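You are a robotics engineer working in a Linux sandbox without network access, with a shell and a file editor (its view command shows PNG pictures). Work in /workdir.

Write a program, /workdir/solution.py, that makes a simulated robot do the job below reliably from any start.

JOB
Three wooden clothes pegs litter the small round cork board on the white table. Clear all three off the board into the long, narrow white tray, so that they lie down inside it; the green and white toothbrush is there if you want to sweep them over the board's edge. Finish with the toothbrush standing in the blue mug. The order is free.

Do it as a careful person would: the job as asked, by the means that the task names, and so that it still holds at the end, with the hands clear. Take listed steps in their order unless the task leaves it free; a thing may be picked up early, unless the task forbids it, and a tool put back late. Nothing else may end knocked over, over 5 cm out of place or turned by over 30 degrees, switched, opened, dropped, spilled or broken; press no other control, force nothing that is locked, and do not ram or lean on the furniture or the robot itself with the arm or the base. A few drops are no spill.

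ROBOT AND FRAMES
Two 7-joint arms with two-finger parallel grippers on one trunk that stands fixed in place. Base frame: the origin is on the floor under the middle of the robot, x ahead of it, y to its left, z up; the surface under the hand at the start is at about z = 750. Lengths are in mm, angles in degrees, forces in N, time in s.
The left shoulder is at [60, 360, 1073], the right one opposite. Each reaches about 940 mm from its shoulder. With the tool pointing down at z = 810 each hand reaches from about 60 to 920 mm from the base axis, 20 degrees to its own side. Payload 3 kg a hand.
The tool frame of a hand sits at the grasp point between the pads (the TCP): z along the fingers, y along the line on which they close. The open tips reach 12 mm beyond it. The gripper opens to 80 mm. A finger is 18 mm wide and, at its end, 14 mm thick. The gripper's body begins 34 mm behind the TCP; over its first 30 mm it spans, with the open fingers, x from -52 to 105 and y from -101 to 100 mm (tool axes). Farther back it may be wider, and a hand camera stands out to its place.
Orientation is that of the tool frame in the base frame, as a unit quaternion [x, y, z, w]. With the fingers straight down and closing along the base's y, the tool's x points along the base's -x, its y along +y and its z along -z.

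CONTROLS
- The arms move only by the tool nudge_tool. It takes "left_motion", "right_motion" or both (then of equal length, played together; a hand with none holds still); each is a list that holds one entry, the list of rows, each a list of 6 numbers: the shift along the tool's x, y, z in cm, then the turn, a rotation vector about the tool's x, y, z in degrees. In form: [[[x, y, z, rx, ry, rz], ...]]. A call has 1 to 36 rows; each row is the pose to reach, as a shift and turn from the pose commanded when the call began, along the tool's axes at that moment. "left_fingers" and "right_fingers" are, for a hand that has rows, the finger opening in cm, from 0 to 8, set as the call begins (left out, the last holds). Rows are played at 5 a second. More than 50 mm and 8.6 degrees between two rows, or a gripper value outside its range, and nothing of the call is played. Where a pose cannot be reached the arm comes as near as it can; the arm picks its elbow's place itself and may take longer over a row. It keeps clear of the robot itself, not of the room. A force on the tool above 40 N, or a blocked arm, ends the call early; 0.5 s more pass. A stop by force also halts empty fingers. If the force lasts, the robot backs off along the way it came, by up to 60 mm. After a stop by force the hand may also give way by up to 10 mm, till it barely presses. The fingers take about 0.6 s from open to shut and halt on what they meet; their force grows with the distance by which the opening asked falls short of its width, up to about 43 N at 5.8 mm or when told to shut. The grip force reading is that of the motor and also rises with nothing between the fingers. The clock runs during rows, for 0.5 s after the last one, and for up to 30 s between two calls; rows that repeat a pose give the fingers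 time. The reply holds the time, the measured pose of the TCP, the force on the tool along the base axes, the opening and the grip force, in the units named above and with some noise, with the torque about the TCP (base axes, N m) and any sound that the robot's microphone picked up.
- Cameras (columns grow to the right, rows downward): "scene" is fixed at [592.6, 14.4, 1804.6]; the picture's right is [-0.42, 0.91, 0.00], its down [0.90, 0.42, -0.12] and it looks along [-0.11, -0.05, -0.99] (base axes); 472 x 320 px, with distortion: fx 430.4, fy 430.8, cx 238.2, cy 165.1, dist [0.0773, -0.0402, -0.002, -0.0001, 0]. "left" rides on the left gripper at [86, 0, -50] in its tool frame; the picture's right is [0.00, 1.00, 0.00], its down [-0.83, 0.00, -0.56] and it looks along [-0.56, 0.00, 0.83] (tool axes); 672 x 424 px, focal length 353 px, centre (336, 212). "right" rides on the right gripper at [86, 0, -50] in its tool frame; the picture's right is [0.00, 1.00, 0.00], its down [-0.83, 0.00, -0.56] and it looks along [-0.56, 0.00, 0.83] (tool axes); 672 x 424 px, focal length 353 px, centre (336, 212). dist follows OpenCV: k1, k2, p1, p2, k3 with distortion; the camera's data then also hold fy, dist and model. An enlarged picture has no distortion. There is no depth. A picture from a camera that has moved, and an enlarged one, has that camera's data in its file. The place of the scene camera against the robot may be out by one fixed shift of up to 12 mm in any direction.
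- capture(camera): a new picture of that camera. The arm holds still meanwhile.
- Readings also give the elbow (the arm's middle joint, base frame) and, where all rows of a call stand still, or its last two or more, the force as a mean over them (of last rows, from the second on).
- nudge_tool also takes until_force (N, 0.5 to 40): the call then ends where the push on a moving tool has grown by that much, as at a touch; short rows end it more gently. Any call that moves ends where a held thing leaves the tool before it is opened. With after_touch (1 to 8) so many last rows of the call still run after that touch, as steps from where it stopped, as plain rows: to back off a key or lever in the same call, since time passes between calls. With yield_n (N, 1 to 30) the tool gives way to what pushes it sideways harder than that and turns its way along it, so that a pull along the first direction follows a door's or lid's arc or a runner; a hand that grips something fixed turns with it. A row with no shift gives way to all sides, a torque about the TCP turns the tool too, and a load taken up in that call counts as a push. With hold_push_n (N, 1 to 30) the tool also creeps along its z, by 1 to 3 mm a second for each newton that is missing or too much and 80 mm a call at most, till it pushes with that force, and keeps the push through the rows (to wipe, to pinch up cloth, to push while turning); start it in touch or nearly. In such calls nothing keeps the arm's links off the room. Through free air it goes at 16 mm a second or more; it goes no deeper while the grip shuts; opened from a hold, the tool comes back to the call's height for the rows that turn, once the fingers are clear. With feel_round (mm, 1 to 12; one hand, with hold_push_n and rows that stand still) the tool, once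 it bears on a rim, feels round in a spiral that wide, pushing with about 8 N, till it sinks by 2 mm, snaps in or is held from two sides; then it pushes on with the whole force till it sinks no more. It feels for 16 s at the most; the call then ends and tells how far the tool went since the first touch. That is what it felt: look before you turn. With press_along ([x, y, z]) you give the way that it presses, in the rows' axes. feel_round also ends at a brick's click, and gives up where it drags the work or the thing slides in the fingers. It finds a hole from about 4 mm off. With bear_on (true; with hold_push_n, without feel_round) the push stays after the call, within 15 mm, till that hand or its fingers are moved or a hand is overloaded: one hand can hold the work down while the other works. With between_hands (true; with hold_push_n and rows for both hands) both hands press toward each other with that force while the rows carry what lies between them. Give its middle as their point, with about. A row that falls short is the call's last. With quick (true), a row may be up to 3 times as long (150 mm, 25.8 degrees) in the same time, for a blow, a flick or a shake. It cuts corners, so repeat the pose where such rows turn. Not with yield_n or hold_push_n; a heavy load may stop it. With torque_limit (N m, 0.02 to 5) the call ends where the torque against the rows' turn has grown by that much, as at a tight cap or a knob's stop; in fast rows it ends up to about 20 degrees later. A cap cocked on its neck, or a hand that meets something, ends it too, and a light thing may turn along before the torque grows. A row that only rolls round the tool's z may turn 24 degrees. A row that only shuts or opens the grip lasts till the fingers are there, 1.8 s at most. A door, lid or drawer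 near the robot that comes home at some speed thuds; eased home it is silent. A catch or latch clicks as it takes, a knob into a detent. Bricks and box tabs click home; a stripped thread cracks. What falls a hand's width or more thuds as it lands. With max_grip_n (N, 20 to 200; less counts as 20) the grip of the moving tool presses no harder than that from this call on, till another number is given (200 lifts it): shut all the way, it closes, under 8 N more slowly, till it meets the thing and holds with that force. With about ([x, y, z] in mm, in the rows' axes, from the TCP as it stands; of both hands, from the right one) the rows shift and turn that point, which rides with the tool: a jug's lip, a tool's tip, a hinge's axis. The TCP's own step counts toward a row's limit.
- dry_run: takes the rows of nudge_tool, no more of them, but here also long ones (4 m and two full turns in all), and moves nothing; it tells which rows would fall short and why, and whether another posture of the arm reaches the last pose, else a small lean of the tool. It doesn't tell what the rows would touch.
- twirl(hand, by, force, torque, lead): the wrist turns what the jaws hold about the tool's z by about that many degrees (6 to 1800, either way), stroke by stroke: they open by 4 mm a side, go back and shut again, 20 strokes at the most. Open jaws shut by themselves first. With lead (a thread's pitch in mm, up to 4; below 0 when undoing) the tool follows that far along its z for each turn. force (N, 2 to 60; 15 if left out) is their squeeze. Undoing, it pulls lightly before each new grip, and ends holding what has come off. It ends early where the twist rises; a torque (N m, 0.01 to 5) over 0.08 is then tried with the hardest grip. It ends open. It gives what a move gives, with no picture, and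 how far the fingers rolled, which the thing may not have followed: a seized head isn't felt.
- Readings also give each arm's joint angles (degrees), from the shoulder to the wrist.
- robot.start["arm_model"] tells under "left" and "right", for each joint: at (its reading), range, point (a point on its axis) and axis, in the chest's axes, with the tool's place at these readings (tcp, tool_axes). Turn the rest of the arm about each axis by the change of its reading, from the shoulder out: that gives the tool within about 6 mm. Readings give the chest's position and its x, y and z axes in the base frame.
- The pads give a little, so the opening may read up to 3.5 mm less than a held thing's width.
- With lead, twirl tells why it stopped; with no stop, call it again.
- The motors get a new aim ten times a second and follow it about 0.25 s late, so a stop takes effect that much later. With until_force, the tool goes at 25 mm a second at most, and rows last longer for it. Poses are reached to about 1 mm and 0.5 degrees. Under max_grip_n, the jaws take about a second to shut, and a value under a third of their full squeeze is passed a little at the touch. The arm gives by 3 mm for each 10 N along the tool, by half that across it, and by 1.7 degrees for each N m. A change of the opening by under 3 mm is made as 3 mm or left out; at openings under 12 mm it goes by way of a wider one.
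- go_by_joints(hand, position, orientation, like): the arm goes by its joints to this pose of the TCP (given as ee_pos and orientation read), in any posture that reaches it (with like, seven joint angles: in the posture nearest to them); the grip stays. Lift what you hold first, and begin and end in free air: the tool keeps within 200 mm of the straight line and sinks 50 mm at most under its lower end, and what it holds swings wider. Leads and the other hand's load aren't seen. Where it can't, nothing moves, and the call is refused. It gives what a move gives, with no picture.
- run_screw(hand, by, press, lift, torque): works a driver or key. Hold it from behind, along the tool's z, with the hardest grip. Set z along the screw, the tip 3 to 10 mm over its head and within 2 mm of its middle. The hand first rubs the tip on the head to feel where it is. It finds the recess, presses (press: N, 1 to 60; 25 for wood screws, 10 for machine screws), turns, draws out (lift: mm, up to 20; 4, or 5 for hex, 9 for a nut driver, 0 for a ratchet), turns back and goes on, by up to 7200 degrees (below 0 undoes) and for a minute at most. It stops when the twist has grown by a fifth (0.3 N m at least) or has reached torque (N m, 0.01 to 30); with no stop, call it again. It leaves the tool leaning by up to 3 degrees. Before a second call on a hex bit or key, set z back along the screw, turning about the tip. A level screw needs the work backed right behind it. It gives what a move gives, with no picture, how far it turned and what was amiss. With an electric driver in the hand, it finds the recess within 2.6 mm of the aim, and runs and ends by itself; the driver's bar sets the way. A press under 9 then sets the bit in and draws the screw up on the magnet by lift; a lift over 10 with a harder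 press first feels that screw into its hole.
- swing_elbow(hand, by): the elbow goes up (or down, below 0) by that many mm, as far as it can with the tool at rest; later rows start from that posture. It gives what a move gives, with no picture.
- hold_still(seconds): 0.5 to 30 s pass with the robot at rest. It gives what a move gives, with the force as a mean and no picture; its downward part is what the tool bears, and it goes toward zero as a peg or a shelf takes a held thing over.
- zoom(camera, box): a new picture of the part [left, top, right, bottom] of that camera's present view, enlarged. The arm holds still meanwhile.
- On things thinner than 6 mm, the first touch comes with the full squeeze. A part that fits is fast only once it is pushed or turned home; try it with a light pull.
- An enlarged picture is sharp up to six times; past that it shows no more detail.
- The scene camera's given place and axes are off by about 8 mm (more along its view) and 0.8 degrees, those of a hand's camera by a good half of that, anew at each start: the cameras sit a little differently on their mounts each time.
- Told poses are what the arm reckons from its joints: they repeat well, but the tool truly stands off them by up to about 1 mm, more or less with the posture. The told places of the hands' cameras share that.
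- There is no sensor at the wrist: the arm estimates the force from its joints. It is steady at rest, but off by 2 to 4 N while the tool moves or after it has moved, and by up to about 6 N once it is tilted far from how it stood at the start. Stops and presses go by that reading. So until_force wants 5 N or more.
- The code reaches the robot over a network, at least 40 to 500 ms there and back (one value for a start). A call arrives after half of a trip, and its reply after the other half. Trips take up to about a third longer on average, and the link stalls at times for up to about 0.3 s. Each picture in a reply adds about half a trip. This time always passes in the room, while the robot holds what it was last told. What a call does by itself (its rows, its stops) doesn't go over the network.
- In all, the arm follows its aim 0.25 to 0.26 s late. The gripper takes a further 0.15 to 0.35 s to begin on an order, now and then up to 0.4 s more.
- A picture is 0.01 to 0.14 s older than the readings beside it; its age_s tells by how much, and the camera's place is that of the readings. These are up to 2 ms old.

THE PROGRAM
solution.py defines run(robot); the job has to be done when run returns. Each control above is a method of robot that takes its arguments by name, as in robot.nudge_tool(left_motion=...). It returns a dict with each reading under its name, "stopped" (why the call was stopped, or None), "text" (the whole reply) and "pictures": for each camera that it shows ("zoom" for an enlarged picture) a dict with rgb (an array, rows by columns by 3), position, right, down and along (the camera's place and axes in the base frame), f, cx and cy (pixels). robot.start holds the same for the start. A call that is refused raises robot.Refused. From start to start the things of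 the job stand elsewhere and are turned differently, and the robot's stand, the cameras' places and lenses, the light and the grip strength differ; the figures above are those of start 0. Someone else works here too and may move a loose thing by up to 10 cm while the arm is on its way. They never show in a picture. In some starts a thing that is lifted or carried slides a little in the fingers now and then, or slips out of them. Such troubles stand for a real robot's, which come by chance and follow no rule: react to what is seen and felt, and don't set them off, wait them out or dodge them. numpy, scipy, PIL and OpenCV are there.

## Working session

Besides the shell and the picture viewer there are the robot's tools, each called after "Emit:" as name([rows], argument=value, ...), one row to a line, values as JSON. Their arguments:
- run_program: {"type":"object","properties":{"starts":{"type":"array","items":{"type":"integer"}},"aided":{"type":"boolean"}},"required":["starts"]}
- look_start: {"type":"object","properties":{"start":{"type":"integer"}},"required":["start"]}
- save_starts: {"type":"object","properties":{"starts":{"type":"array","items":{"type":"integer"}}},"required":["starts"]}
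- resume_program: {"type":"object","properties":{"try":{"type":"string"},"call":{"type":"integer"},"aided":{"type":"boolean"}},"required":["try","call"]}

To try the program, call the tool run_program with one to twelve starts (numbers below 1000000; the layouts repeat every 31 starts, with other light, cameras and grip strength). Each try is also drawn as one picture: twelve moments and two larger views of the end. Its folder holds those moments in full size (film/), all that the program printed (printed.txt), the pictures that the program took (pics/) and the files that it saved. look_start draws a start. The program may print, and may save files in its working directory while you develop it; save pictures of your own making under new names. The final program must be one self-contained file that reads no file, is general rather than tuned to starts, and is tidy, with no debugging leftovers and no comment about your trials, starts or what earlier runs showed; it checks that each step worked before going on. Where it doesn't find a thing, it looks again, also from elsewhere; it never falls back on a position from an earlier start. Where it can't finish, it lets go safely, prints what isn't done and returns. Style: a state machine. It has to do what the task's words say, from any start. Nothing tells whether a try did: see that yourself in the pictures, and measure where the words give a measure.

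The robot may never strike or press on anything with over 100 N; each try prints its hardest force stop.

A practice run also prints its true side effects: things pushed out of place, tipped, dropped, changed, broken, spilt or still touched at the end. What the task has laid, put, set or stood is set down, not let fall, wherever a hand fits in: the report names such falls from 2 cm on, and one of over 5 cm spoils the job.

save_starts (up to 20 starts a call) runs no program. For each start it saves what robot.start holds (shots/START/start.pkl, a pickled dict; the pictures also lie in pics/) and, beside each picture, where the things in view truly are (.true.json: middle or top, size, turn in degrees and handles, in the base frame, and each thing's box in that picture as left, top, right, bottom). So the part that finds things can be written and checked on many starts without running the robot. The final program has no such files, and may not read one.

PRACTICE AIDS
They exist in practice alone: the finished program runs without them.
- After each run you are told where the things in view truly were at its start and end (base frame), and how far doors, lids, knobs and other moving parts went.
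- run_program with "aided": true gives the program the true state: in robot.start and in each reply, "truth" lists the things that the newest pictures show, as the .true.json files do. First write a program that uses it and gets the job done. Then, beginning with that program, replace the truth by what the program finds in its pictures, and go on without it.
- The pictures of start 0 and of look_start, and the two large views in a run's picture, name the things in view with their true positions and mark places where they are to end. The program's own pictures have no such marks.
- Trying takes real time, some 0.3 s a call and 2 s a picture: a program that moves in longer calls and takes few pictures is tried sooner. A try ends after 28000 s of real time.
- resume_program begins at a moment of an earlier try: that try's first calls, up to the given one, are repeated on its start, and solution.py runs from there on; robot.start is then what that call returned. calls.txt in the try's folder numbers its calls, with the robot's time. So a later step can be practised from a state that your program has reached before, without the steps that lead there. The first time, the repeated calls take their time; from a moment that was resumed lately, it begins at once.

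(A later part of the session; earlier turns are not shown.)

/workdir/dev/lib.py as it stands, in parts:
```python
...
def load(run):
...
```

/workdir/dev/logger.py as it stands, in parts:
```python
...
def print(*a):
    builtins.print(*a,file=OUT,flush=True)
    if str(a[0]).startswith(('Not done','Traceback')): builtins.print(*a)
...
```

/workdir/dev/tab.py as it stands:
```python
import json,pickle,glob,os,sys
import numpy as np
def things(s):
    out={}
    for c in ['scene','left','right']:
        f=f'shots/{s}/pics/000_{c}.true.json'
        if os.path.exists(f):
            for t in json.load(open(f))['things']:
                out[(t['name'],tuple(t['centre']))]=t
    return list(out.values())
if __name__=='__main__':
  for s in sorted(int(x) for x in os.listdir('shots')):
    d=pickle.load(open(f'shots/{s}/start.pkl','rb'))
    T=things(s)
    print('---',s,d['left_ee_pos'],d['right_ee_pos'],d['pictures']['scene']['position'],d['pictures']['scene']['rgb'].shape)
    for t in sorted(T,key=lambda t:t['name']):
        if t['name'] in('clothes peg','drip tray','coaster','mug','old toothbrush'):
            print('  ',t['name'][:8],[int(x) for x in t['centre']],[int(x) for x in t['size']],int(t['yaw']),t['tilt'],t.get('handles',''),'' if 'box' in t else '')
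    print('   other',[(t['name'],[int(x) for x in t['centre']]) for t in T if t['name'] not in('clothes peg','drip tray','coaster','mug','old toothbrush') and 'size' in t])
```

```bash
cd /workdir && cat src/e_job.py; cat dev/stub.py dev/truth.py dev/logger.py dev/lib.py dev/build.sh dev/show.py
```

```text
# ---------------------------------------------------------------- the job

class State(Enum):
    SURVEY = auto()
    LOOK_AT_PEGS = auto()
    PICK_PEG = auto()
    PLACE_PEG = auto()
    CHOOSE_ARM = auto()
    PICK_BRUSH = auto()
    SHIFT_BRUSH = auto()
    STAND_BRUSH = auto()
    LOOK_FOR_BRUSH = auto()
    FINISH = auto()


# Poses high over the left half of the table from which to survey it; the right arm mirrors them.
SURVEYS = (np.array([[420, 200, 1170, 0, 22, 0], [480, 140, 1170, 0, -8, 0], [480, 420, 1170, 0, -10, 0]], float),
           np.array([[380, 380, 1150, 0, 34, 0], [600, 300, 1180, 0, 25, 0], [480, 40, 1150, 0, 30, 0]], float))
# Sets of offsets (ahead, to the left) from which to look at a thing.
STEREO = ([(-30, -50), (30, 50)], [(-30, 50), (30, -50)])
PAST_THE_BRUSH = ([(-20, 85)], [(-20, -85)])
MOST_VISITS = {State.SURVEY: 3, State.LOOK_AT_PEGS: 7, State.CHOOSE_ARM: 4, State.LOOK_FOR_BRUSH: 4}


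class Job:
    """The state machine: each state is the method of its name and returns the next state."""

    def __init__(self, robot):
        self.arms = [Arm(robot, side) for side in ('left', 'right')]
        self.room = Room(self.arms)
        self.overview = [View(robot.start['pictures'][arm.side], arm.camera_error) for arm in self.arms]
        self.arm = None
        self.visits = Counter()
        self.peg_plan = self.brush_plan = self.brush = self.held = None
        self.pegs_done = self.brush_done = False

    def run(self):
        state = State.SURVEY
        while state is not None:
            self.visits[state] += 1
            if self.visits[state] > MOST_VISITS.get(state, np.inf):
                state = State.CHOOSE_ARM if state is State.LOOK_AT_PEGS else State.FINISH
                continue
            state = getattr(self, state.name.lower())()

    # ---- moving and looking

    def travel(self, leg, step=40.0):
        """Take the working arm by a clear way to the leg's goal; tells whether it arrived."""
        found = self.room.route(self.arm, leg)
        if found is None:
            return False
        holding = leg.load is not None
        stopped = self.arm.move(*found[0], opening=None if holding else leg.opening, step=step)
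        return not stopped and self.arm.near(leg.goal, 8.0)

    def rest(self):
        """Take the working arm out of the way."""
        if self.arm is not None and not self.arm.near(self.arm.rest):
            if not self.travel(Leg(self.arm.rest, WIDE_OPEN)):
                self.arm.feel(self.arm.pose + UP * max(1100 - self.arm.pose[2], 20), step=20.0)
                self.travel(Leg(self.arm.rest, WIDE_OPEN))

    def use(self, arm):
        if arm is not self.arm:
            self.rest()
            self.arm = arm

    def nearest_first(self, point):
        return sorted(self.arms, key=lambda arm: np.linalg.norm((point - arm.shoulder)[:2]))

    def look_at(self, target, distance, yaws=(), pitches=(25, 5), spreads=STEREO, load=None):
        """Views of target from above, one from each offset of the first spread that the arm can make."""
        arm = self.arm
        straight_on = bearing(target - arm.shoulder)
        yaws = sorted((wrap(yaw, arm.easy_yaw(target)) for yaw in yaws), key=lambda yaw: abs(yaw - straight_on))
        opening = WIDE_OPEN if load is None else arm.width
        for farther, yaw, pitch, spread in product((0, 70, 160), [*yaws, straight_on], pitches, spreads):
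            pose = view_pose(target, distance + farther, yaw, pitch)
            legs = [Leg(pose + np.r_[ahead * heading(yaw) + left * heading(yaw + 90), 0, 0, 0], opening, False, load)
                    for ahead, left in spread]
            legs.sort(key=lambda leg: np.linalg.norm((leg.goal - arm.pose)[:3]))
            if (all(self.room.clearance(arm, leg.goal, leg) > ROOM_TO_TRAVEL for leg in legs)
                    and self.room.feasible(arm, legs)):
                return [arm.look() for leg in legs if self.travel(leg, 40.0 if load is None else 25.0)]
        return []

    def sweep(self, poses):
        """Views of the whole table by both arms."""
        views = []
        for arm in self.arms:
            self.use(arm)
            mirror = [1, np.sign(arm.shoulder[1]), 1, 1, 1, 1]
            views += [arm.look() for pose in poses if self.travel(Leg(pose * mirror, WIDE_OPEN))]
        return views

    def holds(self, width):
        return self.arm.width > 0.5 * width

    def let_go(self, opening):
        """Open the fingers and rise clear."""
        self.arm.grip(opening)
        self.arm.feel(self.arm.pose + UP * 45, step=10.0)

    # ---- the states

    def survey(self):
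        """Find the things of the job and what stands around them."""
        room = self.room
        self.use(self.arms[1])
        self.overview += self.sweep(SURVEYS[(self.visits[State.SURVEY] - 1) % 2])
        room.board, room.mug = find_board(self.overview), find_mug(self.overview)
        room.tray = None if room.board is None else find_tray(self.overview, room.board)
        room.brush = self.brush = find_brush(self.overview, room)
        if any(thing is None for thing in (room.tray, room.mug, room.brush)):
            return State.SURVEY
        room.bystanders += find_bystanders(self.overview, room)
        self.use(self.nearest_first(room.board)[0])
        return State.LOOK_AT_PEGS

    def look_at_pegs(self):
        """See where the pegs are, and plan the next one that does not yet lie in the tray."""
        room = self.room
        middle = (2 * room.tray.centre + room.board) / 3
        middle[2] = TRAY_RIM
        views = self.look_at(middle, 230, (room.tray.yaw + 90, room.tray.yaw - 90))
        room.board = find_board(views)
        room.tray = find_tray(views, room.board, room.tray)
        room.pegs = find_pegs(views, room)
        astray = [peg for peg in room.pegs if not lies_in(room.tray, peg)]
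        if not astray:
            self.pegs_done = len(room.pegs) == PEG_COUNT
            return State.CHOOSE_ARM if self.pegs_done else State.LOOK_AT_PEGS
        astray.sort(key=lambda peg: -room.tray.own(peg.centre)[1])
        self.peg_plan = plan_peg(room, self.arm, astray)
        if self.peg_plan is None:
            self.use(next(arm for arm in self.arms if arm is not self.arm))
            return State.LOOK_AT_PEGS
        return State.PICK_PEG

    def pick_peg(self):
        arm, plan, hold = self.arm, self.peg_plan, self.peg_plan.hold
        if not self.travel(Leg(plan.hover, hold.opening)):
            return State.LOOK_AT_PEGS
        seen = refit_peg(arm.look(), plan.peg, self.room)
        if seen is None:
            return State.LOOK_AT_PEGS
        shift = np.r_[seen.points(hold.at) - plan.peg.points(hold.at), seen.yaw - plan.peg.yaw, 0, 0]
        arm.move(plan.hover + shift - UP * 35)
        arm.feel(plan.entry + shift)
        if hold.slide and arm.near(plan.entry + shift, 3.0):
            arm.feel(plan.grasp + shift)
        if arm.near(plan.grasp + shift, 3.0):
            arm.grip(0.0)
            if abs(arm.width - hold.width) < 4:
                self.room.pegs.remove(plan.peg)
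                return State.PLACE_PEG
        self.let_go(hold.opening)
        return State.LOOK_AT_PEGS

    def place_peg(self):
        arm, plan, hold = self.arm, self.peg_plan, self.peg_plan.hold
        arm.move(np.r_[arm.pose[:2], plan.lifted[2], arm.pose[3:]], step=10.0)
        if self.holds(hold.width):
            self.travel(Leg(plan.over, hold.width, False, np.zeros((0, 4))), step=20.0)
        if self.holds(hold.width) and arm.near(plan.over):
            arm.feel(plan.down + UP * 6)
            if arm.near(plan.down + UP * 6, 2.0):
                arm.feel(plan.down - UP * (3 if plan.fall < 2 else 0), step=1.0)
        elif self.holds(hold.width):
            arm.feel(arm.pose - UP * (arm.pose[2] - TABLE))
        arm.move(arm.pose + UP * 0.5)
        self.let_go(min(hold.width + RELEASE_GAP, WIDE_OPEN))
        return State.LOOK_AT_PEGS

    def choose_arm(self):
        """Choose the arm that takes the brush to the mug, or else one that first lays it in the open."""
        room = self.room
        self.rest()
        room.brush = None
        for planner, near in ((plan_brush, room.mug.centre), (plan_shift, self.brush.centre)):
            for arm in self.nearest_first(near):
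                found = planner(room, arm, self.brush)
                if found:
                    self.use(arm)
                    self.brush_plan = planner, found[0]
                    return State.PICK_BRUSH
        return State.LOOK_FOR_BRUSH

    def pick_brush(self):
        room, arm, (planner, plan) = self.room, self.arm, self.brush_plan
        views = self.look_at(self.brush.centre, 270, [plan.grasp[3]])
        self.brush = find_brush(views, room)
        if self.brush is None:
            return State.LOOK_FOR_BRUSH
        found = planner(room, arm, self.brush)
        if not found:
            return State.CHOOSE_ARM
        plan, self.held = found
        if not self.travel(Leg(plan.hover, plan.opening)):
            return State.CHOOSE_ARM
        arm.move(plan.grasp + UP * 25)
        arm.feel(plan.grasp + UP * 5)
        if arm.near(plan.grasp + UP * 5, 2.5):
            arm.feel(plan.grasp - UP * 4, step=1.0)
        if arm.near(plan.grasp):
            arm.move(arm.pose + UP * 1.0)
            arm.grip(0.0)
            if self.holds(8):
                arm.move(arm.pose + UP * 15, step=10.0)
                self.held = refit_held(arm.look(), arm.pose, self.held) if self.holds(8) else None
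                if self.held is not None:
                    return State.STAND_BRUSH if planner is plan_brush else State.SHIFT_BRUSH
                arm.feel(plan.grasp)
        self.let_go(plan.opening)
        return State.CHOOSE_ARM if self.visits[State.PICK_BRUSH] % 4 == 0 else State.PICK_BRUSH

    def shift_brush(self):
        """Lay the brush down in the open, where it is easy to take."""
        arm = self.arm
        down = plan_lay(self.room, arm, self.held, open_spots(self.room, self.brush))
        if down is not None:
            self.travel(Leg(down + UP * 30, arm.width, False, brush_balls(self.held)), step=25.0)
        if self.holds(8):
            arm.feel(arm.pose - UP * (arm.pose[2] - TABLE), step=3.0)
            arm.move(arm.pose + UP * 1.0)
        self.brush = brush_in_room(self.held, arm.pose)
        self.let_go(40.0)
        return State.LOOK_FOR_BRUSH

    def stand_brush(self):
        room, arm = self.room, self.arm
        plan = plan_stand(room, arm, self.held)
        if plan is None:
            return State.SHIFT_BRUSH
        views = self.look_at(room.mug.centre + [0, 0, MUG_RIM], 230, [plan.down[3]], (0, -15, 20), PAST_THE_BRUSH,
                             brush_balls(self.held))
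        if self.holds(8) and views:
            room.mug = find_mug(views, room.mug)
            self.held = refit_held(views[0], arm.pose, self.held)
            plan = plan_stand(room, arm, self.held)
            if plan is None:
                return State.SHIFT_BRUSH
            self.travel(stand_legs(plan, self.held)[0], step=25.0)
        if self.holds(8) and arm.near(plan.above):
            refit_held(arm.look(), arm.pose, self.held)
            arm.feel(plan.down + UP * 8)
            arm.feel(plan.down - UP * 8, step=1.0)
            print('stand', np.round(arm.pose - plan.down, 1), np.round(plan.down), arm.width)
            arm.look()
            arm.move(arm.pose + UP * 1.0)
            self.brush = brush_in_room(self.held, arm.pose)
            arm.grip(BRUSH_RELEASE)
            arm.feel(plan.back, step=10.0)
        else:
            self.brush = brush_in_room(self.held, arm.pose)
            self.brush.centre[2] = BRUSH_AXIS
        return State.LOOK_FOR_BRUSH

    def look_for_brush(self):
        """See whether the brush stands in the mug, or else where it lies."""
        room = self.room
        room.brush = self.brush
        views = self.look_at(self.brush.centre, 300)
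        self.brush = find_brush(views, room)
        if self.brush is None:
            self.brush = find_brush(self.sweep(SURVEYS[0]), room)
        room.brush = self.brush
        self.brush_done = stands_in(room.mug, self.brush)
        return State.FINISH if self.brush_done else State.CHOOSE_ARM

    def finish(self):
        self.rest()
        if not self.pegs_done:
            print('Not done: the pegs do not all lie in the tray.')
        if not self.brush_done:
            print('Not done: the toothbrush does not stand in the mug.')
        return None


def brush_in_room(held, pose):
    along = tool_axes(pose) @ held.axes[:, 0]
    return Bar(placed(held.centre[None], pose)[0], bearing(along), np.degrees(np.arcsin(along[2])))


def lies_in(tray, peg):
    ends = peg.points([[-33, 0, 0], [33, 0, 0]])
    return tray.depth(ends).min() > 3 and ends[:, 2].max() < TRAY_FLOOR + 13


def stands_in(mug, brush):
    foot = brush.points([-BRUSH_HALF_LENGTH, 0, 0])
    return brush.rise > 45 and np.linalg.norm((foot - mug.centre)[:2]) < MUG_RADIUS + 5


def run(robot):
    Job(robot).run()

def allT(): return [t for l in TRUTH.values() for t in l]
def _room():
    r=Room([]); t_fill(r,allT()); return r
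def find_board(views): return _room().board
def find_tray(views,board,guess=None): return _room().tray
def find_mug(views,guess=None): return _room().mug
def find_brush(views,room):
    t=TRUTH['old toothbrush'][0]; c=np.array(t['centre'],float); d=c-np.array(t['handles'][0])-[0,0,4]
    if c[2]<762: return Bar([*c[:2],BRUSH_AXIS],bearing(d) if abs(wrap(bearing(d)-t['yaw']))>10 else t['yaw'])
    return Bar(c,bearing(d),np.degrees(np.arctan2(d[2]+4,np.hypot(*d[:2]))))
def find_bystanders(views,room):
    r=Room([]); t_fixed(r,allT()); return r.bystanders[1:]
def find_pegs(views,room):
    P=_room().pegs; print('   pegs',[(np.round(room.tray.own(p.centre)).tolist(),round(wrap(p.yaw-room.tray.yaw)),t['tilt']) for p,t in zip(P,TRUTH['clothes peg'])]); return P
def refit_peg(view,peg,room):
    p=min(_room().pegs,key=lambda p:np.linalg.norm(p.centre-peg.centre)); return p if np.linalg.norm(p.centre-peg.centre)<5 else None
def refit_held(view,pose,held):
    t=TRUTH['old toothbrush'][0]; o=lambda p:np.round((np.array(p)-pose[:3])@tool_axes(pose),1)
    print('   held centre',o(t['centre']),'handle',o(t['handles'][0]),'nominal',np.round(held.points([[0,0,0],[-38,0,0]]),1).tolist()); return held
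def named(T,n): return [t for t in T if t['name']==n]
def t_mug(T):
    m=named(T,'mug')[0]; c=np.array(m['centre'],float); d=(np.array(m['handles'][0])-c)*[1,1,0]; y=bearing(d)
    return Mug((c-19*heading(y))*[1,1,0],float(y))
def t_brush(T):
    t=named(T,'old toothbrush')[0]; return Bar([*t['centre'][:2],BRUSH_AXIS],t['yaw'])
def t_fill(room,T):
    if named(T,'drip tray'):
        t=named(T,'drip tray')[0]; room.tray=Tray(*t['centre'][:2],t['yaw']); room.tray=Tray(*room.tray.points([0,.5,0])[:2],t['yaw'])
    if named(T,'coaster'): room.board=np.r_[named(T,'coaster')[0]['centre'][:2],BOARD_TOP]
    if named(T,'clothes peg'): room.pegs=[Bar(t['centre'],t['yaw']) for t in named(T,'clothes peg')]
    if named(T,'mug'): room.mug=t_mug(T)
    if named(T,'old toothbrush'): room.brush=t_brush(T)
def t_fixed(room,T):
    b=named(T,'spray bottle')[0]['centre']; room.bystanders.append(Solid(b[0],b[1],-20,30,4,33,0,1028))
    room.bystanders.append(Solid(b[0]+5,b[1]-129,0,0,0,70,0,903))
    p=named(T,'blue cold water paddle'); p=p[0]['centre'] if p else [850,348]
    room.bystanders.append(Solid(p[0]+140,p[1]+49,0,146,141,10,0,1145)); room.bystanders.append(Solid(p[0]-15,p[1]+50,0,20,65,18,890,1040))
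    room.bystanders.append(Solid(600,p[1]-1000-500,0,2000,500,10,0,3000))

import pickle, sys, time, traceback
LOG=[]; TRUTH={}
import builtins
OUT=open('trace.txt','w')
def print(*a):
    builtins.print(*a,file=OUT,flush=True)
    if str(a[0]).startswith(('Not done','Traceback')): builtins.print(*a)
class Logged:
    def __init__(s,r):
        s.r=r; s.start=r.start; s.Refused=r.Refused; s.last=r.start; s.n=0; s.keep(r.start,'start')
    def keep(s,rep,tag):
        T=rep.get('truth') or []
        for n in set(t['name'] for t in T): TRUTH[n]=[t for t in T if t['name']==n]
        for cam,p in rep['pictures'].items():
            if cam=='scene': continue
            q=dict(p); q['rgb']=cv2.imencode('.png',p['rgb'])[1]
            LOG.append(dict(tag=tag,cam=cam,pic=q,n=s.n,state={k:v for k,v in s.last.items() if k not in('pictures','truth','text')},truth=T))
    def __getattr__(s,name):
        def f(**k):
            rep=getattr(s.r,name)(**k); s.n+=1
            if 'left_ee_pos' in rep:
                s.last=rep; h='left' if any(x.startswith('left') for x in k) else 'right'
                st=rep['stopped']
                if st and 'as much as was asked' not in st: print('  !! call',s.n,STATE[0],st[:150],rep[h+'_ee_pos'],rep[h+'_contact_force'],rep[h+'_width'])
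                snd=[l for l in rep['text'].split('\n') if 'sound' in l or 'heard' in l or 'thud' in l]
                if snd: print('  !! call',s.n,snd)
            if rep.get('pictures'): s.keep(rep,STATE[0])
            return rep
        return f
STATE=['']
def run(robot):
    r=Logged(robot); job=Job(r)
    for st in State:
        def wrapf(st,fn):
            def g():
                STATE[0]=st.name; t=time.process_time(); n=r.n; t0=r.last['time']; out=fn(); a=job.arm
                print(f'{n:3d} {t0:5.0f}s {st.name} -> {out and out.name} {a and a.side} {a and np.round(a.pose).astype(int).tolist()} w{a and a.width} cpu {time.process_time()-t:.1f}')
                return out
            return g
        setattr(job,st.name.lower(),wrapf(st,getattr(job,st.name.lower())))
    try: job.run()
    except Exception: print(traceback.format_exc())
    pickle.dump(LOG,open('log.pkl','wb'))
import os; os.environ['OMP_NUM_THREADS']='1'; os.environ['OPENBLAS_NUM_THREADS']='1'
import glob,pickle,sys,time,json
sys.path.insert(0,'/workdir/dev')
for _f in sorted(glob.glob('/workdir/src/*.py')): exec(compile(open(_f).read(),_f,'exec'),globals())
exec(open('/workdir/dev/truth.py').read(),globals())
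np.set_printoptions(suppress=True,linewidth=200,precision=1)
def load(run):
    L=pickle.load(open(f'/workdir/runs/{run}/log.pkl','rb')); err={}
    for e in L:
        e['pic']['rgb']=cv2.imdecode(e['pic']['rgb'],1)
        if e['tag']=='start': err[e['cam']]=calibrate(e['pic'],e['state'][e['cam']+'_width'])
    for e in L:
        e['view']=View(e['pic'],err[e['cam']]); st=e['state']; h=e['cam']
        e['pose']=pose_of(st[h+'_ee_pos'],Rotation.from_quat(st[h+'_orientation']).as_matrix())
    return L
def montage(ims,out,n=3,labels=None,scale=1):
    o=[]; H=max(i.shape[0] for i in ims); W=max(i.shape[1] for i in ims)
    for k,im in enumerate(ims):
        im=np.clip(im,0,255).astype(np.uint8)
        if im.ndim==2: im=np.dstack([im]*3)
        c=np.zeros((H,W,3),np.uint8); c[:im.shape[0],:im.shape[1]]=im
        if scale!=1: c=cv2.resize(c,None,fx=scale,fy=scale,interpolation=cv2.INTER_AREA)
        if labels: cv2.putText(c,str(labels[k]),(4,16),0,0.5,(255,255,0),1)
        o.append(c)
    while len(o)%n: o.append(o[0]*0)
    cv2.imwrite('/workdir/view/'+out,np.vstack([np.hstack(o[i:i+n]) for i in range(0,len(o),n)])[...,::-1])
#!/bin/bash
cd /workdir
case $1 in
stub) cat src/*.py dev/truth.py dev/logger.py dev/stub.py > solution.py;;
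log) cat src/*.py dev/logger.py > solution.py;;
final) cat src/*.py > solution.py;;
esac
python -m py_compile solution.py && wc -l solution.py
from lib import *
L=load(sys.argv[1]); idx=[int(x) for x in sys.argv[2:]] or range(len(L))
montage([L[i]['pic']['rgb']*1.3 for i in idx],'m.png',n=4 if len(idx)>9 else 3,labels=[f"{i} {L[i]['tag']}" for i in idx],scale=0.6 if len(idx)>9 else 0.8)
```

```bash
cd /workdir && cat runs/007_start0/trace.txt | cut -c1-220; ls runs/007_start0; python dev/show.py 007_start2 0 1 2 3 4 5 6 7 8; cat dev/fake.py
```

```text
  0     0s SURVEY -> LOOK_AT_PEGS left [401, 380, 1200, 0, -1, 0] w79.9 cpu 0.2
   pegs [([-86.0, -24.0, 784.0], -1, 0), ([-86.0, 33.0, 784.0], -1, 0), ([-86.0, 4.0, 784.0], -1, 0)]
 15    18s LOOK_AT_PEGS -> PICK_PEG left [603, 85, 929, -2, 5, 0] w79.9 cpu 1.1
 19    22s PICK_PEG -> PLACE_PEG left [610, 79, 793, -3, 0, 0] w71.4 cpu 0.0
 24    28s PLACE_PEG -> LOOK_AT_PEGS left [627, 186, 810, -2, 0, 0] w78.2 cpu 0.1
   pegs [([-86.0, -23.0, 784.0], -1, 0), ([21.0, 19.0, 758.0], 1, 0), ([-86.0, 5.0, 784.0], 0, 0)]
 31    44s LOOK_AT_PEGS -> PICK_PEG left [603, 86, 929, -2, 5, 0] w78.2 cpu 0.8
 35    47s PICK_PEG -> PLACE_PEG left [638, 78, 793, -2, 0, 0] w71.4 cpu 0.0
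 40    53s PLACE_PEG -> LOOK_AT_PEGS left [644, 182, 810, -2, 0, 0] w78.2 cpu 0.1
   pegs [([-89.0, -23.0, 784.0], 1, 0), ([21.0, 19.0, 758.0], 1, 0), ([18.0, 2.0, 758.0], -1, 0)]
 47    69s LOOK_AT_PEGS -> PICK_PEG left [603, 86, 929, -2, 5, 0] w78.2 cpu 0.6
 51    72s PICK_PEG -> PLACE_PEG left [666, 73, 792, -1, 0, 0] w71.4 cpu 0.0
 56    78s PLACE_PEG -> LOOK_AT_PEGS left [660, 174, 821, -2, 0, 0] w78.2 cpu 0.0
   pegs [([9.0, -14.0, 758.0], 1, 0), ([21.0, 19.0, 758.0], 1, 0), ([18.0, 2.0, 758.0], -1, 0)]
 63    89s LOOK_AT_PEGS -> CHOOSE_ARM left [602, 84, 929, -2, 5, 0] w78.2 cpu 0.1
 67    92s CHOOSE_ARM -> PICK_BRUSH right [400, -380, 1200, 0, 0, 0] w79.9 cpu 0.6
   held centre [-10.8  -0.1   5. ] handle [27.3 -0.3  9. ] nominal [[-10.0, -0.0, 8.5], [28.0, -0.0, 8.5]]
 68    95s PICK_BRUSH -> SHIFT_BRUSH right [512, -357, 778, 66, 0, 0] w11.9 cpu 0.6
 80   111s SHIFT_BRUSH -> LOOK_FOR_BRUSH right [368, 39, 809, 0, 0, 0] w39.8 cpu 0.3
 85   126s LOOK_FOR_BRUSH -> CHOOSE_ARM right [462, 67, 976, 52, 25, 0] w79.9 cpu 0.1
  !! call 90 CHOOSE_ARM stopped in row 12 (right hand): the arm was blocked; the commanded pose is now the measured one [411.4, -291.5, 1156.8] [2.1, 1.5, 0.5] 79.9
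  !! call 92 CHOOSE_ARM stopped in row 2 (right hand): the arm was blocked (forearm on something outside); the commanded pose is now the measured one [410.2, -301.0, 1178.7] [0.7, -0.6, 1.0] 79.9
 89   131s CHOOSE_ARM -> PICK_BRUSH right [410, -301, 1179, 9, 4, 0] w79.9 cpu 0.4
 92   137s PICK_BRUSH -> PICK_BRUSH right [403, 38, 810, 0, 28, 0] w40.1 cpu 0.4
   held centre [17.6  0.4 18.8] handle [49.1 -0.8 40.4] nominal [[16.2, 0.0, 21.3], [49.7, 0.0, 39.2]]
104   156s PICK_BRUSH -> STAND_BRUSH right [404, -73, 781, -28, 28, 0] w7.8 cpu 0.5
   held centre [18.4  0.3 19.1] handle [49.2 -0.7 40.1] nominal [[16.2, 0.0, 21.3], [49.7, 0.0, 39.2]]
   held centre [18.1 -0.1 18.6] handle [49.3 -0.2 40.4] nominal [[16.2, 0.0, 21.3], [49.7, 0.0, 39.2]]
stand [ 0.1  0.7 -0.8  0.3 -0.1 -0.2] [586. -89. 870.  75. -36.   0.] 7.8
116   169s STAND_BRUSH -> LOOK_FOR_BRUSH right [576, -130, 926, 75, -36, 0] w25.8 cpu 0.5
126   189s LOOK_FOR_BRUSH -> FINISH right [561, -48, 1065, 27, 5, 0] w79.9 cpu 0.1
  !! call 131 FINISH stopped in row 10 (right hand): the arm was blocked (forearm on something outside); the commanded pose is now the measured one [416.9, -342.2, 1185.0] [0.9, 3.1, 1.0] 79.9
130   195s FINISH -> None right [400, -379, 1199, 0, 0, 0] w79.9 cpu 0.0
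calls.txt
film
film.png
log.pkl
pics
printed.txt
solution.py
trace.txt
from lib import *
from tab import things
class Fake:
    def __init__(s,n):
        s.start=pickle.load(open(f'/workdir/shots/{n}/start.pkl','rb'))
def setup(n):
    global calibrate
    import lib; lib.calibrate=lambda *a: np.zeros(6)
    r=Fake(n); arms=[Arm(r,'left'),Arm(r,'right')]; room=Room(arms); T=things(n)
    if n+31<40: T+= [t for t in things(n+31) if 'paddle' in t['name']]
    t_fill(room,T); t_fixed(room,T)
    if room.board is None: room.board=room.tray.points([-88,11,BOARD_TOP])
    if len(room.pegs)<3: room.pegs=[Bar(room.tray.points([-86,y,784]),room.tray.yaw-1) for y in(33,5,-23)]
    for a in arms: go(room,a,Leg(a.rest,80))
    return arms,room
def go(room,a,leg):
    f=room.route(a,leg); assert f is not None,('no route',a.pose,leg.goal); a.pose=leg.goal.copy(); a.joints=f[1]; return f[0]
if __name__=='__main__':
  for n in [int(x) for x in sys.argv[1:]] or range(31):
    arms,room=setup(n); a=min(arms,key=lambda a:np.linalg.norm(a.shoulder[:2]-room.board[:2])); out=f'{n} {a.side[0]} '; t=time.time()
    todo=sorted(room.pegs,key=lambda p:-room.tray.own(p.centre)[1])
    while todo and os.environ.get('PEGS','1')=='1':
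        p=plan_peg(room,a,todo)
        if p is None: out+='NONE'; break
        R=tool_axes(p.down)@p.hold.axes.T; c=p.down[:3]-R@p.hold.at; c[2]=758; new=Bar(c,bearing(R[:,0]))
        go(room,a,Leg(p.hover,80))
        todo.remove(p.peg); room.pegs.remove(p.peg); room.pegs.append(new); o=room.tray.own(c)
        out+=f'[w{p.hold.width:.0f} s{p.hold.slide:.0f} y{p.grasp[3]:.0f} p{p.grasp[4]:.0f} ({o[0]:.0f},{o[1]:.0f},{wrap(2*(new.yaw-room.tray.yaw))/2:.0f}) f{p.fall:.0f}] '
    out+=f'{time.time()-t:.1f}s | '; go(room,a,Leg(a.rest,80)); brush=room.brush; room.brush=None
    rng=np.random.default_rng(n+int(os.environ.get('SEED',0))*100)
    if os.environ.get('SEED'):
        while True:
            b=Bar(brush.centre+heading(rng.uniform(0,360))*rng.uniform(50,100),brush.yaw+rng.uniform(-20,20)); P=b.points(grid(np.linspace(-95,95,9),[0],[0]))
            if distance_to(room.solids()[1:],np.c_[P,np.full(9,20)]).min()>0 and P[:,0].min()>245: brush=b; break
    t=time.time()
    for k in range(3):
        order=sorted(arms,key=lambda a:np.linalg.norm(a.shoulder[:2]-room.mug.centre[:2])); done=False
        for a in order:
            r=plan_brush(room,a,brush)
            if r: out+=f'{a.side[0]} tw{wrap(r[0].grasp[3]-brush.yaw):.0f} p{r[0].grasp[4]:.0f} o{r[0].opening:.0f} OK'; done=True; break
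        if done: break
        for a in sorted(arms,key=lambda a:np.linalg.norm(a.shoulder[:2]-brush.centre[:2])):
            r=plan_shift(room,a,brush)
            if r:
                tw=wrap(r[0].grasp[3]-brush.yaw); brush=brush_in_room(r[1],plan_lay(room,a,r[1],open_spots(room,brush),pick_legs(r[0]))); out+=f'shift {a.side[0]} tw{tw:.0f} p{r[0].grasp[4]:.0f} o{r[0].opening:.0f} -> {brush.centre[:2].round()} {brush.yaw:.0f}; '; break
        else: out+='NO SHIFT'; break
    print(out,f'{time.time()-t:.1f}s',flush=True)
```

View /workdir/view/m.png

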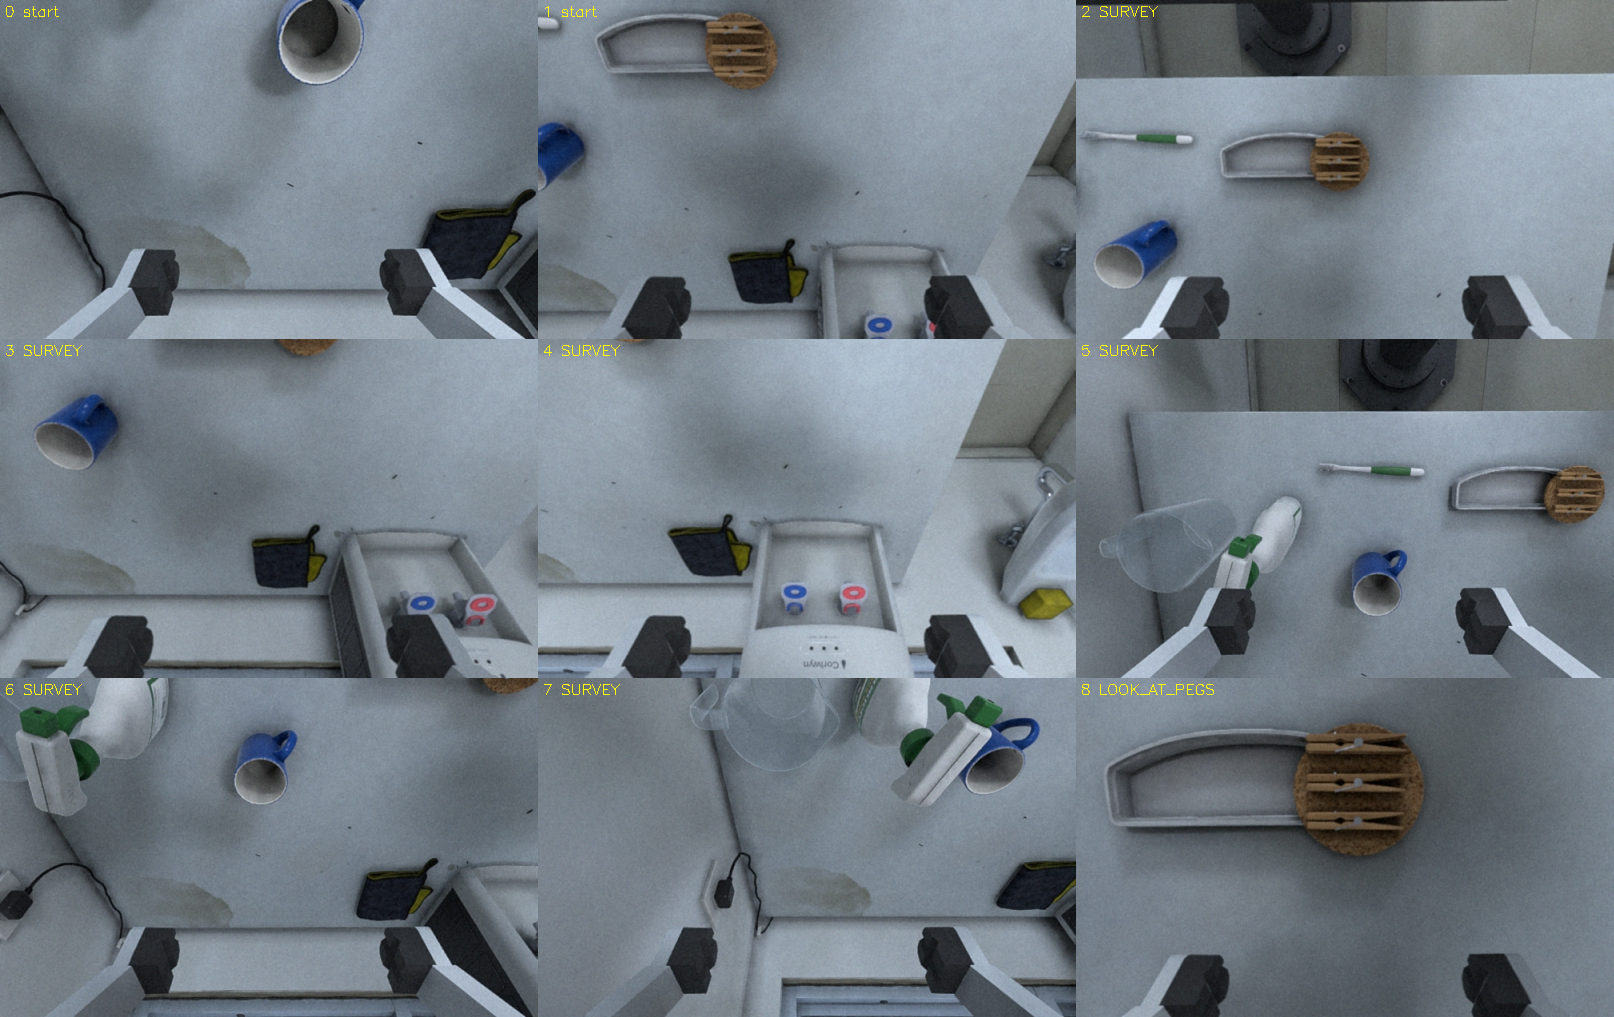

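```bash
cd /workdir && sed -n 86,94p runs/007_start0/calls.txt | cut -c1-400; cat runs/007_start6/trace.txt | cut -c1-200 | tail -32; python - <<'E'
import sys; sys.path.insert(0,'dev')
from tab import things
for t in things(0): print(t['name'],t['centre'],t.get('size'),t.get('yaw'))
E
```

```text
86 128.9 s nudge_tool
87 128.9 s capture
88 130.9 s nudge_tool
89 131.0 s capture
90 134.0 s nudge_tool
91 135.4 s nudge_tool
92 137.1 s nudge_tool
93 140.8 s nudge_tool
94 140.9 s capture
   pegs [([-87.0, -23.0, 784.0], -1, 0), ([18.0, 20.0, 758.0], 0, 0), ([-87.0, 5.0, 784.0], -1, 0)]
 31    44s LOOK_AT_PEGS -> PICK_PEG left [676, 282, 930, -24, 5, 0] w78.4 cpu 0.7
 35    47s PICK_PEG -> PLACE_PEG left [714, 273, 793, -25, 0, 0] w71.4 cpu 0.0
 40    54s PLACE_PEG -> LOOK_AT_PEGS left [669, 175, 812, -24, 0, 0] w78.4 cpu 0.1
   pegs [([-87.0, -23.0, 784.0], -1, 0), ([18.0, 20.0, 758.0], 0, 0), ([22.0, 4.0, 758.0], 0, 0)]
 47    70s LOOK_AT_PEGS -> PICK_PEG left [676, 282, 930, -24, 5, 0] w78.4 cpu 0.7
 51    73s PICK_PEG -> PLACE_PEG left [689, 285, 792, -25, 0, 0] w71.4 cpu 0.0
 56    80s PLACE_PEG -> LOOK_AT_PEGS left [652, 177, 814, -20, 0, 0] w78.4 cpu 0.0
   pegs [([26.0, -13.0, 758.0], 4, 0), ([17.0, 19.0, 758.0], 0, 0), ([22.0, 3.0, 758.0], 0, 0)]
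 63    92s LOOK_AT_PEGS -> CHOOSE_ARM left [677, 282, 930, -24, 5, 0] w78.4 cpu 0.1
 67    96s CHOOSE_ARM -> PICK_BRUSH right [400, -380, 1199, 0, 0, 0] w80.1 cpu 0.5
  !! call 78 PICK_BRUSH stopped in row 1 (right hand): the force on the tool passed its limit at 40 N (the readings are from after the stop); the commanded pose is now the me [452.5, -317.5, 771.2] [0
 68    98s PICK_BRUSH -> PICK_BRUSH right [453, -317, 815, -88, 28, 0] w68.2 cpu 0.7
  !! call 90 PICK_BRUSH stopped in row 2 (right hand): the force on the tool passed its limit at 40 N (the readings are from after the stop); the commanded pose is now the me [455.7, -316.1, 771.2] [2
 80   122s PICK_BRUSH -> PICK_BRUSH right [455, -315, 816, -87, 28, 0] w44.9 cpu 1.1
  !! call 102 PICK_BRUSH stopped in row 1 (right hand): the force on the tool passed its limit at 40 N (the readings are from after the stop); the commanded pose is now the me [446.1, -314.5, 771.0] [
 92   143s PICK_BRUSH -> PICK_BRUSH right [447, -316, 815, -91, 28, 0] w61.4 cpu 1.1
  !! call 114 PICK_BRUSH stopped in row 1 (right hand): the force on the tool passed its limit at 40 N (the readings are from after the stop); the commanded pose is now the me [448.7, -310.9, 771.2] [
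104   165s PICK_BRUSH -> CHOOSE_ARM right [449, -311, 816, -86, 28, 0] w40.0 cpu 1.4
116   186s CHOOSE_ARM -> PICK_BRUSH right [399, -382, 1200, 0, 0, 0] w80.1 cpu 1.0
  !! call 127 PICK_BRUSH stopped in row 1 (right hand): the force on the tool passed its limit at 40 N (the readings are from after the stop); the commanded pose is now the me [442.6, -311.4, 770.9] [
117   191s PICK_BRUSH -> PICK_BRUSH right [442, -311, 815, -82, 28, 0] w61.0 cpu 1.4
  !! call 139 PICK_BRUSH stopped in row 1 (right hand): the force on the tool passed its limit at 40 N (the readings are from after the stop); the commanded pose is now the me [442.4, -307.3, 771.4] [
129   215s PICK_BRUSH -> PICK_BRUSH right [441, -307, 815, -77, 28, 0] w40.0 cpu 0.8
   held centre [18.2 -0.1 17.8] handle [49.9  0.3 39.2] nominal [[16.2, -0.0, 21.3], [49.7, -0.0, 39.2]]
141   234s PICK_BRUSH -> STAND_BRUSH right [450, -303, 781, -88, 28, 0] w8.2 cpu 0.8
   held centre [18.2 -0.3 17.4] handle [49.7 -0.5 39.3] nominal [[16.2, -0.0, 21.3], [49.7, -0.0, 39.2]]
   held centre [17.8 -0.  18.1] handle [49.6 -0.6 39.3] nominal [[16.2, -0.0, 21.3], [49.7, -0.0, 39.2]]
stand [ 0.2  0.  -1.1 -0.1  0.   0. ] [600. -20. 874. 105. -42.   0.] 8.2
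153   250s STAND_BRUSH -> LOOK_FOR_BRUSH right [612, -65, 926, 105, -42, -1] w26.2 cpu 1.0
164   281s LOOK_FOR_BRUSH -> FINISH right [571, 22, 1069, 32, 5, 0] w80.1 cpu 0.1
168   287s FINISH -> None right [399, -380, 1198, 0, 0, 0] w80.1 cpu 0.0
clothes peg [666.0, 77.0, 784.0] [72.0, 12.0, 10.0] 87.0
drip tray [646.0, 164.0, 761.0] [227.0, 74.0, 23.0] 88.0
clothes peg [610.0, 79.0, 784.0] [72.0, 12.0, 10.0] 87.0
clothes peg [638.0, 78.0, 784.0] [72.0, 12.0, 10.0] 87.0
old toothbrush [516.0, -348.0, 758.0] [190.0, 15.0, 17.0] 67.0
mug [581.0, -134.0, 797.0] [116.0, 78.0, 95.0] -85.0
spray bottle trigger [636.0, -308.0, 975.0] None None
spray bottle [671.0, -320.0, 885.0] [111.0, 58.0, 270.0] -20.0
measuring jug [675.0, -475.0, 822.0] [173.0, 120.0, 145.0] -90.0
coaster [632.0, 76.0, 776.0] [100.0, 100.0, 6.0] 87.0
blue cold water paddle [850.0, 398.0, 950.0] None None
dispenser plug [770.0, -575.0, 930.0] [36.0, 40.0, 43.0] 180.0
red hot water paddle [854.0, 501.0, 950.0] None None
```

View /workdir/runs/007_start0/film.png

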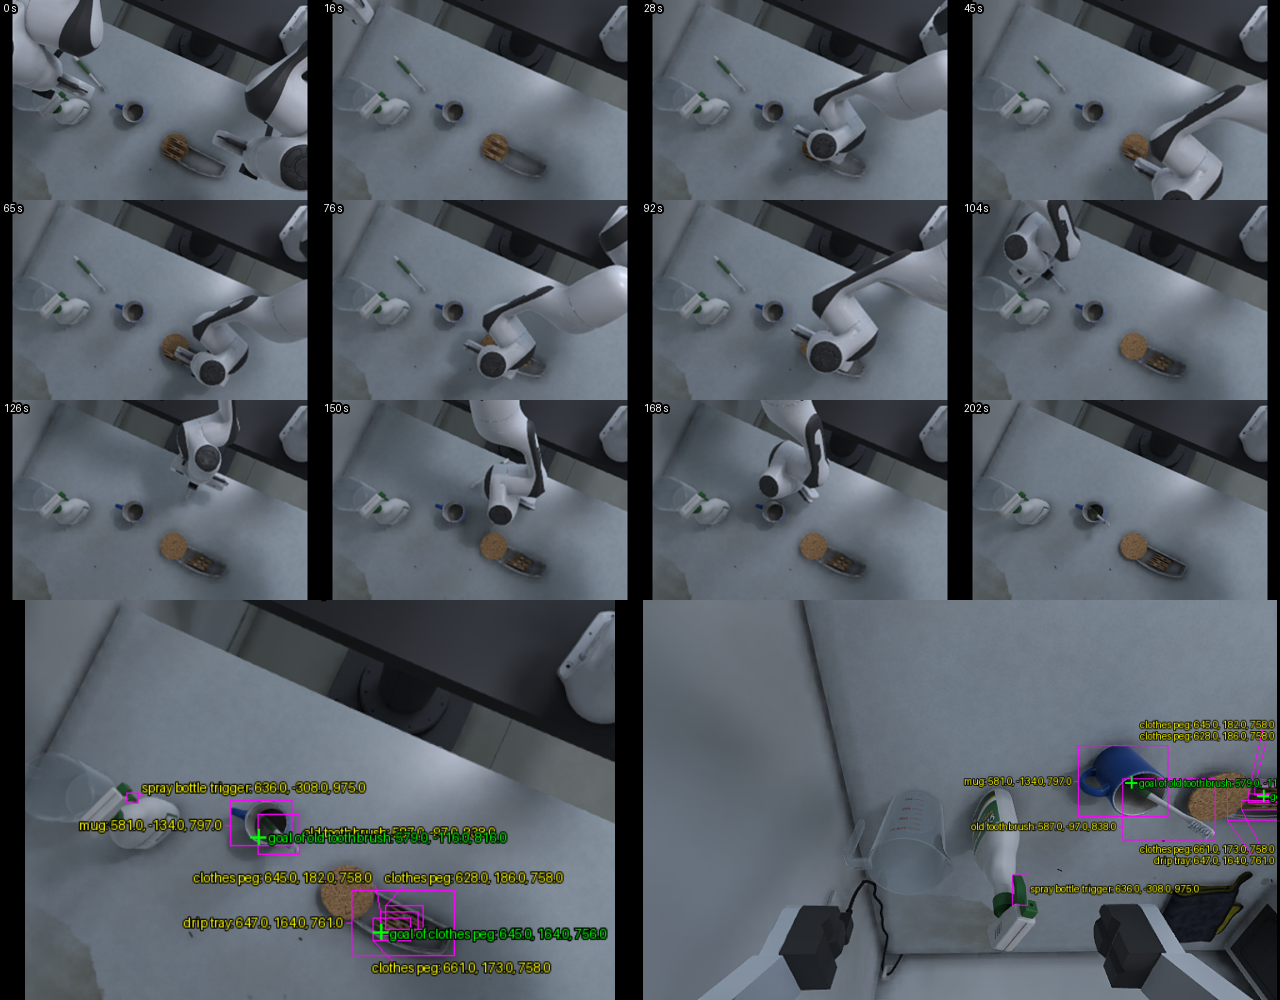

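```bash
cd /workdir && cat > /tmp/e.py <<'E'
from lib import *
for run in ('007_start0','007_start6'):
    L=load(run)
    for i,e in enumerate(L):
        h=e['cam']
        if h=='right': print(i,e['tag'],e['n'],np.round(e['pose']),e['state'][h+'_elbow'],e['state'][h+'_joint angles'])
E
cd dev && python /tmp/e.py 2>&1 || PYTHONPATH=. python /tmp/e.py; grep '!!' ../runs/007_start6/trace.txt | cut -c170-300; cat ../runs/007_start0/printed.txt | tail
```

```text
Traceback (most recent call last):
  File "/tmp/e.py", line 1, in <module>
    from lib import *
ModuleNotFoundError: No module named 'lib'
he me [452.5, -317.5, 771.2] [0.8, 0.3, 3.0] 0.0
he me [455.7, -316.1, 771.2] [2.5, -0.9, 4.3] 0.0
the me [446.1, -314.5, 771.0] [1.6, -0.1, 2.4] 0.0
the me [448.7, -310.9, 771.2] [2.0, -1.9, 4.6] 0.0
the me [442.6, -311.4, 770.9] [2.3, -1.5, 6.3] 0.0
the me [442.4, -307.3, 771.4] [2.5, -1.8, 7.4] 0.0Traceback (most recent call last):
  File "/tmp/e.py", line 1, in <module>
    from lib import *
  File "/workdir/dev/lib.py", line 4, in <module>
    for _f in sorted(glob.glob('/workdir/src/*.py')): exec(compile(open(_f).read(),_f,'exec'),globals())
                                                      ~~~~^^^^^^^^^^^^^^^^^^^^^^^^^^^^^^^^^^^^^^^^^^^^^^
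  File "/workdir/src/a_core.py", line 11, in <module>
    import cv2
ModuleNotFoundError: No module named 'cv2'
```

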